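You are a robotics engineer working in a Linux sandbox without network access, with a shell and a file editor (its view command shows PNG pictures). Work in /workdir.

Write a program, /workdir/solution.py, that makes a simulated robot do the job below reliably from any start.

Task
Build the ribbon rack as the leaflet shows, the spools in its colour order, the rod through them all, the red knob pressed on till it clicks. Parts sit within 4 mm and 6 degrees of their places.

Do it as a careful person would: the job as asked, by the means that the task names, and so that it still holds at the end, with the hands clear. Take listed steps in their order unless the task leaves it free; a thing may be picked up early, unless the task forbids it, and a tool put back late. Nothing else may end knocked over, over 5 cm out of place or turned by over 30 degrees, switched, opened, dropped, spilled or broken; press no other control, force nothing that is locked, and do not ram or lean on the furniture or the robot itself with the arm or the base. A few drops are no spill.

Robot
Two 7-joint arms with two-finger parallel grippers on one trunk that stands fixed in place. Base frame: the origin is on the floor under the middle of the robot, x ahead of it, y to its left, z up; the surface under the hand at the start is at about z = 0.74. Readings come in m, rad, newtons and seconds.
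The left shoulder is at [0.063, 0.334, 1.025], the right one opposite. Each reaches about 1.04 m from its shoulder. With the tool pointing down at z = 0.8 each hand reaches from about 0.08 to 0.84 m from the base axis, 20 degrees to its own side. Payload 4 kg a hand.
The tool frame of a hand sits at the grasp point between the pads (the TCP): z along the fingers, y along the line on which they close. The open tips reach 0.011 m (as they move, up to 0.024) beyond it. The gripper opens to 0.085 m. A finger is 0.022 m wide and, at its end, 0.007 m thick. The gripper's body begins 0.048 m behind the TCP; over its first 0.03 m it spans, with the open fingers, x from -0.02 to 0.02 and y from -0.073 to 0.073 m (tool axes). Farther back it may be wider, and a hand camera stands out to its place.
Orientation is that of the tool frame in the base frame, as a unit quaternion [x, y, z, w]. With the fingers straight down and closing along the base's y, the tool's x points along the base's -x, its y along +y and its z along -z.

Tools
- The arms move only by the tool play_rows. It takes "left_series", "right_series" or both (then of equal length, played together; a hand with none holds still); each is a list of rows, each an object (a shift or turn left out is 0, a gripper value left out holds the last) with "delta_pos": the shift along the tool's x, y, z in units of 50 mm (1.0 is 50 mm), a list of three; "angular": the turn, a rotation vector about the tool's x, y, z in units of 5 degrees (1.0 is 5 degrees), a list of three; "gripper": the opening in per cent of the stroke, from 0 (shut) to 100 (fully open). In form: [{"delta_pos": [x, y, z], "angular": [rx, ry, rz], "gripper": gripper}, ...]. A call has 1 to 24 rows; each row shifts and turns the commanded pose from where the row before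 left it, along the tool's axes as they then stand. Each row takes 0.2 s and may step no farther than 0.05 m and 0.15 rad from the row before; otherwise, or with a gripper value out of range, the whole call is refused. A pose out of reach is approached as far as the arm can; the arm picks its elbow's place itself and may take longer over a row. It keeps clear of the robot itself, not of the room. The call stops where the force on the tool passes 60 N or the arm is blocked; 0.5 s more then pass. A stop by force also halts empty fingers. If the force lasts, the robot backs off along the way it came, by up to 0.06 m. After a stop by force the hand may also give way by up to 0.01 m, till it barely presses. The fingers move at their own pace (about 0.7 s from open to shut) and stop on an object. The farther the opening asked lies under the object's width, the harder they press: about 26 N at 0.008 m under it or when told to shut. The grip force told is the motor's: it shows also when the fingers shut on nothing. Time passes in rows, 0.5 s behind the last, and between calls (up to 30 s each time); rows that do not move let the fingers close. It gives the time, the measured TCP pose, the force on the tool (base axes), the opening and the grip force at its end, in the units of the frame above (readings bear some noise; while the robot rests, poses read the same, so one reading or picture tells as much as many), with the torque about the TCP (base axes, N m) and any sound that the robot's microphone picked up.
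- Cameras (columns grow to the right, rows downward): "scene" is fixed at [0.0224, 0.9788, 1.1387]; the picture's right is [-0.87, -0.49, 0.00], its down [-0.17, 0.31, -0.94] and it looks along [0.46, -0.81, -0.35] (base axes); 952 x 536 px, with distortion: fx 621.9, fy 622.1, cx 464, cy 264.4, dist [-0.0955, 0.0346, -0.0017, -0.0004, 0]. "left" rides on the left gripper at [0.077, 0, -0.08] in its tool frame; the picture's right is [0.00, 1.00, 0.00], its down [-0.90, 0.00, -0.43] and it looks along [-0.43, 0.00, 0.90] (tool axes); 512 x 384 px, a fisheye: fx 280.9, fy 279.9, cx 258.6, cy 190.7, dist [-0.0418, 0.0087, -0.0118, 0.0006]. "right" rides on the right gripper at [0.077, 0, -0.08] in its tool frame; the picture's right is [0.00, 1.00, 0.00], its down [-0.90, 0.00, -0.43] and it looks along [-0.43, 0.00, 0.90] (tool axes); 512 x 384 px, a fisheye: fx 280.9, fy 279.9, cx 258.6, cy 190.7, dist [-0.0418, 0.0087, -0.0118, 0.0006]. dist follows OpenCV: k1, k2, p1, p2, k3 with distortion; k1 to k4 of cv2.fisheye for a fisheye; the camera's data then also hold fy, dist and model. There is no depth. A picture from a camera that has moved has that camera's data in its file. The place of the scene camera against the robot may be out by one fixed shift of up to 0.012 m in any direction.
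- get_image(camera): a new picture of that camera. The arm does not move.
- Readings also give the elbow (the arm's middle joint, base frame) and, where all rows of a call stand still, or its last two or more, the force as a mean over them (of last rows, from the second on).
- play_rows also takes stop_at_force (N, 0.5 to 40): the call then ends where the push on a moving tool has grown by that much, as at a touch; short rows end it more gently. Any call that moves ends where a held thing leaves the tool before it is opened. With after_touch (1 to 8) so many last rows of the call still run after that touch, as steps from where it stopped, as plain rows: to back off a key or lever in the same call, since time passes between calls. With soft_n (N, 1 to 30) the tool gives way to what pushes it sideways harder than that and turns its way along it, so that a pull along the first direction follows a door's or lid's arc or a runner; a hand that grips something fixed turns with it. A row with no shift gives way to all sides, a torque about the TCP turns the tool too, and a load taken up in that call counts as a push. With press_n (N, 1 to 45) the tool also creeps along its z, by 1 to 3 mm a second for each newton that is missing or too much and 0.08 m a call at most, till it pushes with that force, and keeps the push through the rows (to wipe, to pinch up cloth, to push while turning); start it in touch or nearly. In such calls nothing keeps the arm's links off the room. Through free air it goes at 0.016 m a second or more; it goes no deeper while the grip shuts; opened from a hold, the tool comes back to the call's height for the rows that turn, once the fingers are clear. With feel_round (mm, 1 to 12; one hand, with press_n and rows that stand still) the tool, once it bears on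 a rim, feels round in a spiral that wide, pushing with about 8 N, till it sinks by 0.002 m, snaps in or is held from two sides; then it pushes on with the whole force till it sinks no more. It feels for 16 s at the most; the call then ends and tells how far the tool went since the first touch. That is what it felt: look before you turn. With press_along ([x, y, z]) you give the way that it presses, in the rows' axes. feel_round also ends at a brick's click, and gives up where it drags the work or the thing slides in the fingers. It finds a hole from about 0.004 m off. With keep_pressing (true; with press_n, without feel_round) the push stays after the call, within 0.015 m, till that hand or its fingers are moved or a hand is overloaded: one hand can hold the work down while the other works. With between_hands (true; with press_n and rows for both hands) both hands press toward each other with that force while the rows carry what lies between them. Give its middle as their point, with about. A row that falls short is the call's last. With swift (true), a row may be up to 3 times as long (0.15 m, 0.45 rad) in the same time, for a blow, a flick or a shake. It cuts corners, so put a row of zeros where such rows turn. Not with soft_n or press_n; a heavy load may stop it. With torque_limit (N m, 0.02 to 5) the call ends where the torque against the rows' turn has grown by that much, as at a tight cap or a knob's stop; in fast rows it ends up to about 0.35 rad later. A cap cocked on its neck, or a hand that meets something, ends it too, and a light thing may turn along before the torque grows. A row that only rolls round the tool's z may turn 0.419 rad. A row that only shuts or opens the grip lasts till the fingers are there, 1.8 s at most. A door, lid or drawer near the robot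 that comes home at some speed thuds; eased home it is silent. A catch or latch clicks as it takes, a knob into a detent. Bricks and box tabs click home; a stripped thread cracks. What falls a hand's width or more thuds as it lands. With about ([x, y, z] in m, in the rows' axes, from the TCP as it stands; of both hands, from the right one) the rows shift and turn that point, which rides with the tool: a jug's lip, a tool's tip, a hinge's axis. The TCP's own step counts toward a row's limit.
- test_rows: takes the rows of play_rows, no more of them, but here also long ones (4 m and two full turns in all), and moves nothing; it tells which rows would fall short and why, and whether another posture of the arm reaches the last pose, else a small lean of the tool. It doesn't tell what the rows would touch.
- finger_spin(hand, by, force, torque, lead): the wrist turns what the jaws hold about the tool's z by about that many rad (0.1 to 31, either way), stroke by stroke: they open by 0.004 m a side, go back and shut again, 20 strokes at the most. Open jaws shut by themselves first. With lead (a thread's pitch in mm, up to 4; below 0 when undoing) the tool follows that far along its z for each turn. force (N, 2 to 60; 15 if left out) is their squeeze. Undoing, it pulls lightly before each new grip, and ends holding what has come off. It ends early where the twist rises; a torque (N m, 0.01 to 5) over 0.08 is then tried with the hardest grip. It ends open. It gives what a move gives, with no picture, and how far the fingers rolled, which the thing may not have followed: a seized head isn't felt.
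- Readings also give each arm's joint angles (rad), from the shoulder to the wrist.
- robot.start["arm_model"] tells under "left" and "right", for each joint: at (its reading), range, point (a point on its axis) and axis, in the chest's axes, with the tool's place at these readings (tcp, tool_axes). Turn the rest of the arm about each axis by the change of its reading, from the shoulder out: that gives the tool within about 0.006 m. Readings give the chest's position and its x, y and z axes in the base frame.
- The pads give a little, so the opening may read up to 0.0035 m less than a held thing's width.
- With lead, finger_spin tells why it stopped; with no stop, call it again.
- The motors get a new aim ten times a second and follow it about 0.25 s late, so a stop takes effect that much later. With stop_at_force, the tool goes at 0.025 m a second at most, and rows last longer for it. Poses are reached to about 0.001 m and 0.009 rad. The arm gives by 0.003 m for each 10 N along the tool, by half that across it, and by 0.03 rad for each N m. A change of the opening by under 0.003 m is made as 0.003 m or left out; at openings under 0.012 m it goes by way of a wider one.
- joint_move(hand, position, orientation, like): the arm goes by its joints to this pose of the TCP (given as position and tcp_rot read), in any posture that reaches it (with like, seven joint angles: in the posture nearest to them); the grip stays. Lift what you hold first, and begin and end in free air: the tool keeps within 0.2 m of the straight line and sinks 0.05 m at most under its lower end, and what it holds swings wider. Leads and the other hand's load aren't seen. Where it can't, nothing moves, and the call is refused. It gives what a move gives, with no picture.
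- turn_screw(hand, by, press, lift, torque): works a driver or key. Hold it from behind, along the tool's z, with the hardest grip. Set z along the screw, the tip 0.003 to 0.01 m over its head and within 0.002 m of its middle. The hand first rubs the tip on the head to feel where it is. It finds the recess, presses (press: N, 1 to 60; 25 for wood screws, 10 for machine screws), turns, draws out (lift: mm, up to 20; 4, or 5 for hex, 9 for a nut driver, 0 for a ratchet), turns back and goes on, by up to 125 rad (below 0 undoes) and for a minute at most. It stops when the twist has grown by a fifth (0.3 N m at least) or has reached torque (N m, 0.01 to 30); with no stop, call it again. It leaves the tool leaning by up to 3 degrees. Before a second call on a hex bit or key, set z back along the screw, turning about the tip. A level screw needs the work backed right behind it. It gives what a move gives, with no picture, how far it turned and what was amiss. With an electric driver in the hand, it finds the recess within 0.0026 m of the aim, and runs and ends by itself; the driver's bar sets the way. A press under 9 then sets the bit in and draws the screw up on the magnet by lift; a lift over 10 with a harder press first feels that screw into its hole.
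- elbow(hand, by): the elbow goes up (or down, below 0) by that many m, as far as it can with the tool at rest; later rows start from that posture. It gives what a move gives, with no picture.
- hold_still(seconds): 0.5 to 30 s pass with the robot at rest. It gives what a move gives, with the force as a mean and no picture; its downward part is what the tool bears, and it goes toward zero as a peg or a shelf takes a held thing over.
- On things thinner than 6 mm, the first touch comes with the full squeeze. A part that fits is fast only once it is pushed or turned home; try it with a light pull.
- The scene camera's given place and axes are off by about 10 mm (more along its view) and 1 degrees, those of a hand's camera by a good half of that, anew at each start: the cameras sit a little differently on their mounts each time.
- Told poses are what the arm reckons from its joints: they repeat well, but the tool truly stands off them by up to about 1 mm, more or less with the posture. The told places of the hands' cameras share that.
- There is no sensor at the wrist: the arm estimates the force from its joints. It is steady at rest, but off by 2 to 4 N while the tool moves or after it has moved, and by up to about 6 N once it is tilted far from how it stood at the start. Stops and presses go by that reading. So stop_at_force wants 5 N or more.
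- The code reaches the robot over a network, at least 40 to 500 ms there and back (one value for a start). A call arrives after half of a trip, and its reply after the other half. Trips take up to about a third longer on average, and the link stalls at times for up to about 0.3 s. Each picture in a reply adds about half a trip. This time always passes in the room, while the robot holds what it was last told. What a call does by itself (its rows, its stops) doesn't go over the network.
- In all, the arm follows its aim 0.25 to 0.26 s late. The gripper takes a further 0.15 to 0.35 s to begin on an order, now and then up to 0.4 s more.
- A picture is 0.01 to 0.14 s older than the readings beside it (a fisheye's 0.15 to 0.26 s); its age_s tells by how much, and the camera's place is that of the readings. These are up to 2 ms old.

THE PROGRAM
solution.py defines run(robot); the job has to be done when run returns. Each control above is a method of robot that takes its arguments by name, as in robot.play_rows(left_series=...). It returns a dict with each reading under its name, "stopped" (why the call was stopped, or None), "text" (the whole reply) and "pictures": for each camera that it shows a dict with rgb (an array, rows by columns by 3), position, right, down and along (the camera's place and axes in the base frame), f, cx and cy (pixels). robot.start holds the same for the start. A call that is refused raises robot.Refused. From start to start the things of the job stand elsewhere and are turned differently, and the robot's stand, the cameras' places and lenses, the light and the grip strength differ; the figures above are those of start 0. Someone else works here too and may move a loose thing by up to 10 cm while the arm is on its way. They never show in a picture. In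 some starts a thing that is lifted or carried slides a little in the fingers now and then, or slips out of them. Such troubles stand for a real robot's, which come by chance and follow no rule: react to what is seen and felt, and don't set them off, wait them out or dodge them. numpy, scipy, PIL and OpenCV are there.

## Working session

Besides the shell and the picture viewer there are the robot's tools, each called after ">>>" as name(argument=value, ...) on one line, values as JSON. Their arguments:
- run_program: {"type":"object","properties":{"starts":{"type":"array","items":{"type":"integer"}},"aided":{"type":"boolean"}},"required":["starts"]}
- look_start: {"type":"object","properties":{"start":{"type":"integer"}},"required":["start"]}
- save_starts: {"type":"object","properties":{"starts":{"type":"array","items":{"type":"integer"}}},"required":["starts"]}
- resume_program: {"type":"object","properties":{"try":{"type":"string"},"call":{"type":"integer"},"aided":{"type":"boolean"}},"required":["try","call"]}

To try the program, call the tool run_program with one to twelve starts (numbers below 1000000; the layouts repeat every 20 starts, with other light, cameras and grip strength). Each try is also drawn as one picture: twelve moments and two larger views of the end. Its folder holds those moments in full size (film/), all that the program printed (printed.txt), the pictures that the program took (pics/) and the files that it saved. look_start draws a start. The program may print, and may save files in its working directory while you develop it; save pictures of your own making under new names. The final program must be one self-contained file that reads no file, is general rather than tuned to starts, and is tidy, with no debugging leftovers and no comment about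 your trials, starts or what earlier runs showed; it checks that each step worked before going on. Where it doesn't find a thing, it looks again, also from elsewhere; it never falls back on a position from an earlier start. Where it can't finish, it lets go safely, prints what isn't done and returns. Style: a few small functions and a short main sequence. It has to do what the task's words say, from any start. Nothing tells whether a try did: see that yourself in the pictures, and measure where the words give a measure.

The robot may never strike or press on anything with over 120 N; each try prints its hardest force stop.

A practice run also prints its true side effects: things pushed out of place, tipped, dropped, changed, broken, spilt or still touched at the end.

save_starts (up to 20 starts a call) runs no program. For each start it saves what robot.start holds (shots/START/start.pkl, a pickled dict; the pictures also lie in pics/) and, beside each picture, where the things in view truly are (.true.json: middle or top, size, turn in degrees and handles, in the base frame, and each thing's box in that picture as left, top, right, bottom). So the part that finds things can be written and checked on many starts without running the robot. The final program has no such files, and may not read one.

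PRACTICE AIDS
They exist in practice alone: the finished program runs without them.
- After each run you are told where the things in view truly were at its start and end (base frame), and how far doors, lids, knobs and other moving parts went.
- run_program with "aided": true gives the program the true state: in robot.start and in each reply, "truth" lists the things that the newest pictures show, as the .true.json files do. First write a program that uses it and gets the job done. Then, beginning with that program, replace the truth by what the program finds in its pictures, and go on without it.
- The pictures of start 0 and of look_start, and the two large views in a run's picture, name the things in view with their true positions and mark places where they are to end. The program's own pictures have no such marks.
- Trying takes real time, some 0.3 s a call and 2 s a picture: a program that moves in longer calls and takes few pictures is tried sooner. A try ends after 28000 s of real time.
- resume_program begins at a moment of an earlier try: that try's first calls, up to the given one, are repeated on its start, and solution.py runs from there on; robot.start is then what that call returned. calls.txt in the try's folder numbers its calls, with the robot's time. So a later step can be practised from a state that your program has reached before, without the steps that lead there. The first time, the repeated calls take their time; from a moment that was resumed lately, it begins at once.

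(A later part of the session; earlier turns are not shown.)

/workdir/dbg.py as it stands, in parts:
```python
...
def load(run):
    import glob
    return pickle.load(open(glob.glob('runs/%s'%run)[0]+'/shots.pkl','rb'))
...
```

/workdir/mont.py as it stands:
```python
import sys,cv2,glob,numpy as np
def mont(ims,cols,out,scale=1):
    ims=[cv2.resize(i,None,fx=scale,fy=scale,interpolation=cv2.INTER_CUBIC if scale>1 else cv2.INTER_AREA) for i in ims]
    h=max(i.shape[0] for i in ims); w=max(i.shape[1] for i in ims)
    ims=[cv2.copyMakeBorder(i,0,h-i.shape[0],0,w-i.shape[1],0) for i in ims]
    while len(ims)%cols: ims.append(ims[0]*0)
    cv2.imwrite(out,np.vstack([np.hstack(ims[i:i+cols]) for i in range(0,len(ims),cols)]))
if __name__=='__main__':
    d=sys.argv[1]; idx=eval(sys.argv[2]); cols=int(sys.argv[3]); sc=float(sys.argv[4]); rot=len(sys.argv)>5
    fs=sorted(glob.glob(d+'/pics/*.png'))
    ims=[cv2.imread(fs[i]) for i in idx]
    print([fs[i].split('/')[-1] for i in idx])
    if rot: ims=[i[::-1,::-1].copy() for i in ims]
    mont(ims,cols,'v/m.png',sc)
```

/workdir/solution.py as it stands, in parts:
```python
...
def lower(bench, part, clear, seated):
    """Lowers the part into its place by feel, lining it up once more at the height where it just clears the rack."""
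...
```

View /workdir/v/m.png

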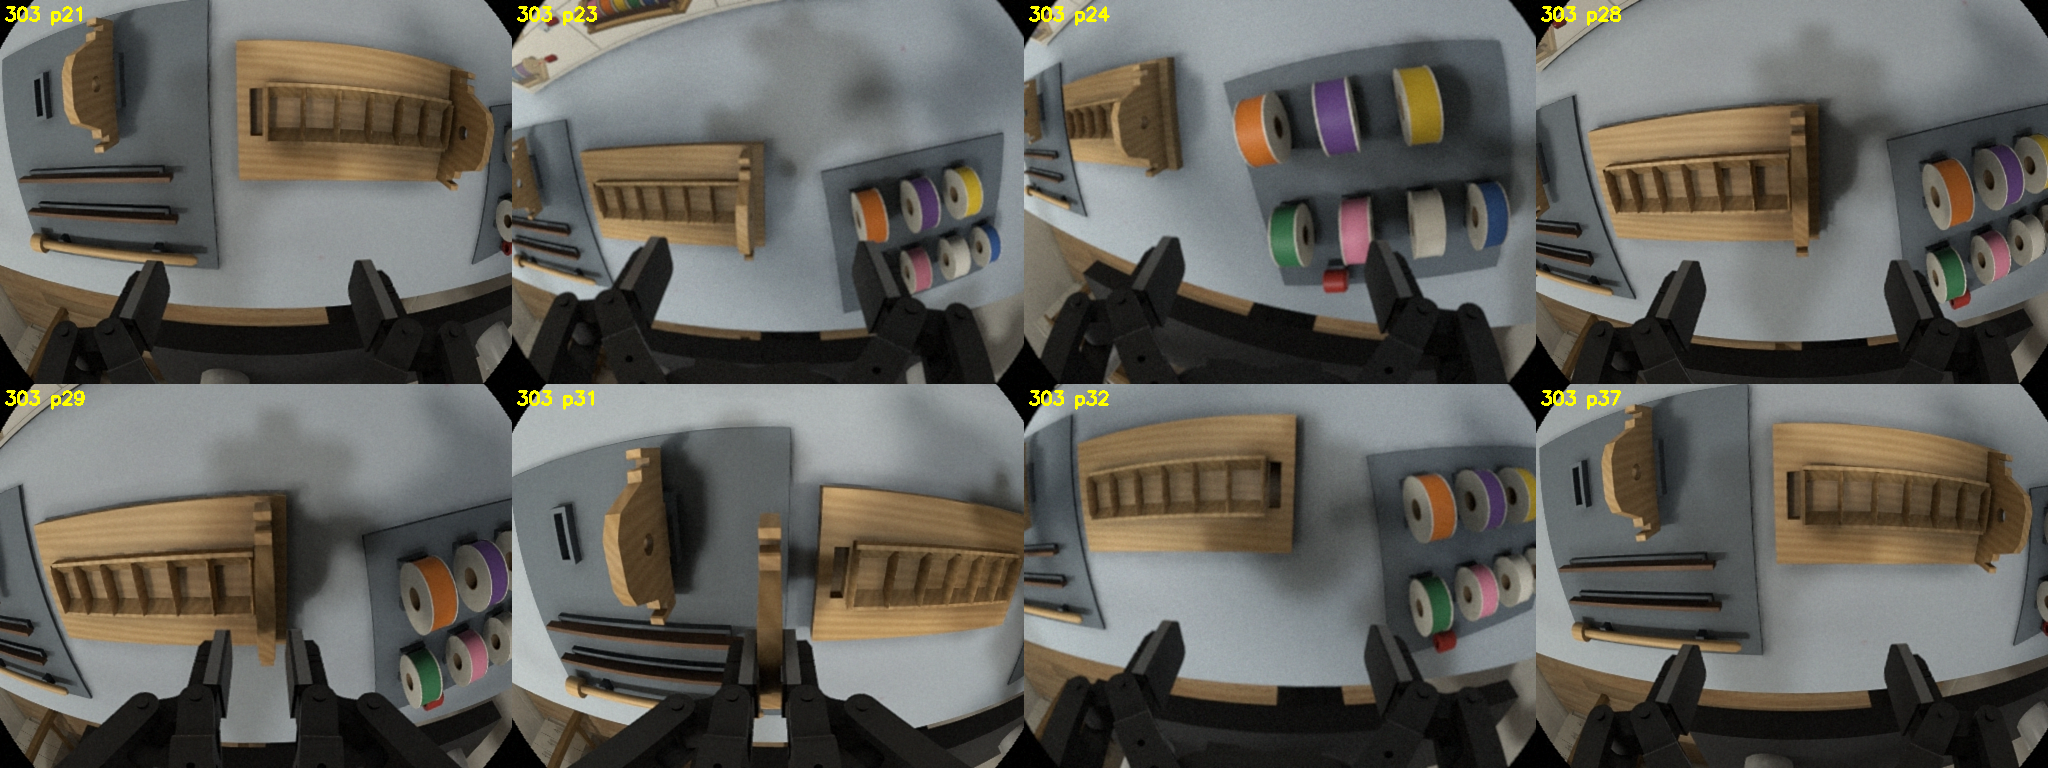

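```bash
cd /workdir && ls shots/1003 shots/1003/pics && python - <<'E'
import json,glob,re
src=open('chk.py').read(); ns={}; exec(src[src.index('E={'):src.index('ims=[]')],ns)
for k,s in ns['E'].items():
    end=[float(v) for v in s.split(';')[0].split()]
    f=[g for g in glob.glob('shots/%d/**/*scene*.true.json'%(1000+k%20),recursive=True)][0]
    t=json.load(open(f)); t=t if isinstance(t,list) else t.get('things',t)
    b=[x for x in t if 'base' in json.dumps(x).lower()][0]
    print(k,end,json.dumps(b)[:170])
E
for d in runs/033_start*; do cmp -s $d/solution.py solution.py || echo DIFFERS $d; done; cat runs/033_start*/printed.txt | head; python lint.py
```

```text
shots/1003:
pics
start.pkl

shots/1003/pics:
000_left.json
000_left.png
000_left.true.json
000_right.json
000_right.png
000_right.true.json
000_scene.json
000_scene.png
000_scene.true.json
300 [427.0, 187.0, 754.0, -97.0] {"name": "ribbon rack base", "centre": [0.428, 0.185, 0.754], "size": [0.224, 0.124, 0.029], "yaw": -97.0, "tilt": 0, "foot_top_z": [0.74, 0.769], "box": [387, 241, 510, 
301 [545.0, 67.0, 754.0, -91.0] {"name": "ribbon rack base", "centre": [0.545, 0.071, 0.754], "size": [0.224, 0.124, 0.029], "yaw": -91.0, "tilt": 0, "foot_top_z": [0.74, 0.769], "box": [354, 254, 487, 
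302 [426.0, 22.0, 754.0, -87.0] {"name": "ribbon rack base", "centre": [0.425, 0.02, 0.754], "size": [0.224, 0.124, 0.029], "yaw": -87.0, "tilt": 0, "foot_top_z": [0.74, 0.769], "box": [433, 282, 567, 3
303 [539.0, 180.0, 754.0, -90.0] {"name": "ribbon rack base", "centre": [0.538, 0.176, 0.754], "size": [0.224, 0.124, 0.029], "yaw": -89.0, "tilt": 0, "foot_top_z": [0.74, 0.769], "box": [392, 277, 562, 
304 [476.0, 60.0, 754.0, -87.0] {"name": "ribbon rack base", "centre": [0.477, 0.062, 0.754], "size": [0.224, 0.124, 0.029], "yaw": -87.0, "tilt": 0, "foot_top_z": [0.74, 0.769], "box": [402, 262, 537, 
305 [495.0, 66.0, 754.0, -93.0] {"name": "ribbon rack base", "centre": [0.496, 0.069, 0.754], "size": [0.224, 0.124, 0.029], "yaw": -94.0, "tilt": 0, "foot_top_z": [0.74, 0.769], "box": [439, 156, 551, 
318 [488.0, 22.0, 754.0, -81.0] {"name": "ribbon rack base", "centre": [0.487, 0.024, 0.754], "size": [0.224, 0.124, 0.029], "yaw": -80.0, "tilt": 0, "foot_top_z": [0.74, 0.769], "box": [400, 258, 489, 
319 [532.0, 69.0, 754.0, -99.0] {"name": "ribbon rack base", "centre": [0.532, 0.07, 0.754], "size": [0.224, 0.124, 0.029], "yaw": -99.0, "tilt": 0, "foot_top_z": [0.74, 0.769], "box": [407, 277, 506, 3
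326 [546.0, 72.0, 754.0, -99.0] {"name": "ribbon rack base", "centre": [0.546, 0.075, 0.754], "size": [0.224, 0.124, 0.029], "yaw": -99.0, "tilt": 0, "foot_top_z": [0.74, 0.769], "box": [323, 273, 487, 
329 [436.0, 38.0, 754.0, -96.0] {"name": "ribbon rack base", "centre": [0.436, 0.039, 0.754], "size": [0.224, 0.124, 0.029], "yaw": -96.0, "tilt": 0, "foot_top_z": [0.74, 0.769], "box": [422, 269, 582, 
332 [472.0, 131.0, 754.0, -80.0] {"name": "ribbon rack base", "centre": [0.471, 0.133, 0.754], "size": [0.224, 0.124, 0.029], "yaw": -80.0, "tilt": 0, "foot_top_z": [0.74, 0.769], "box": [406, 260, 492, 
337 [540.0, 56.0, 754.0, -78.0] {"name": "ribbon rack base", "centre": [0.541, 0.056, 0.754], "size": [0.224, 0.124, 0.029], "yaw": -78.0, "tilt": 0, "foot_top_z": [0.74, 0.769], "box": [346, 277, 459, 
```

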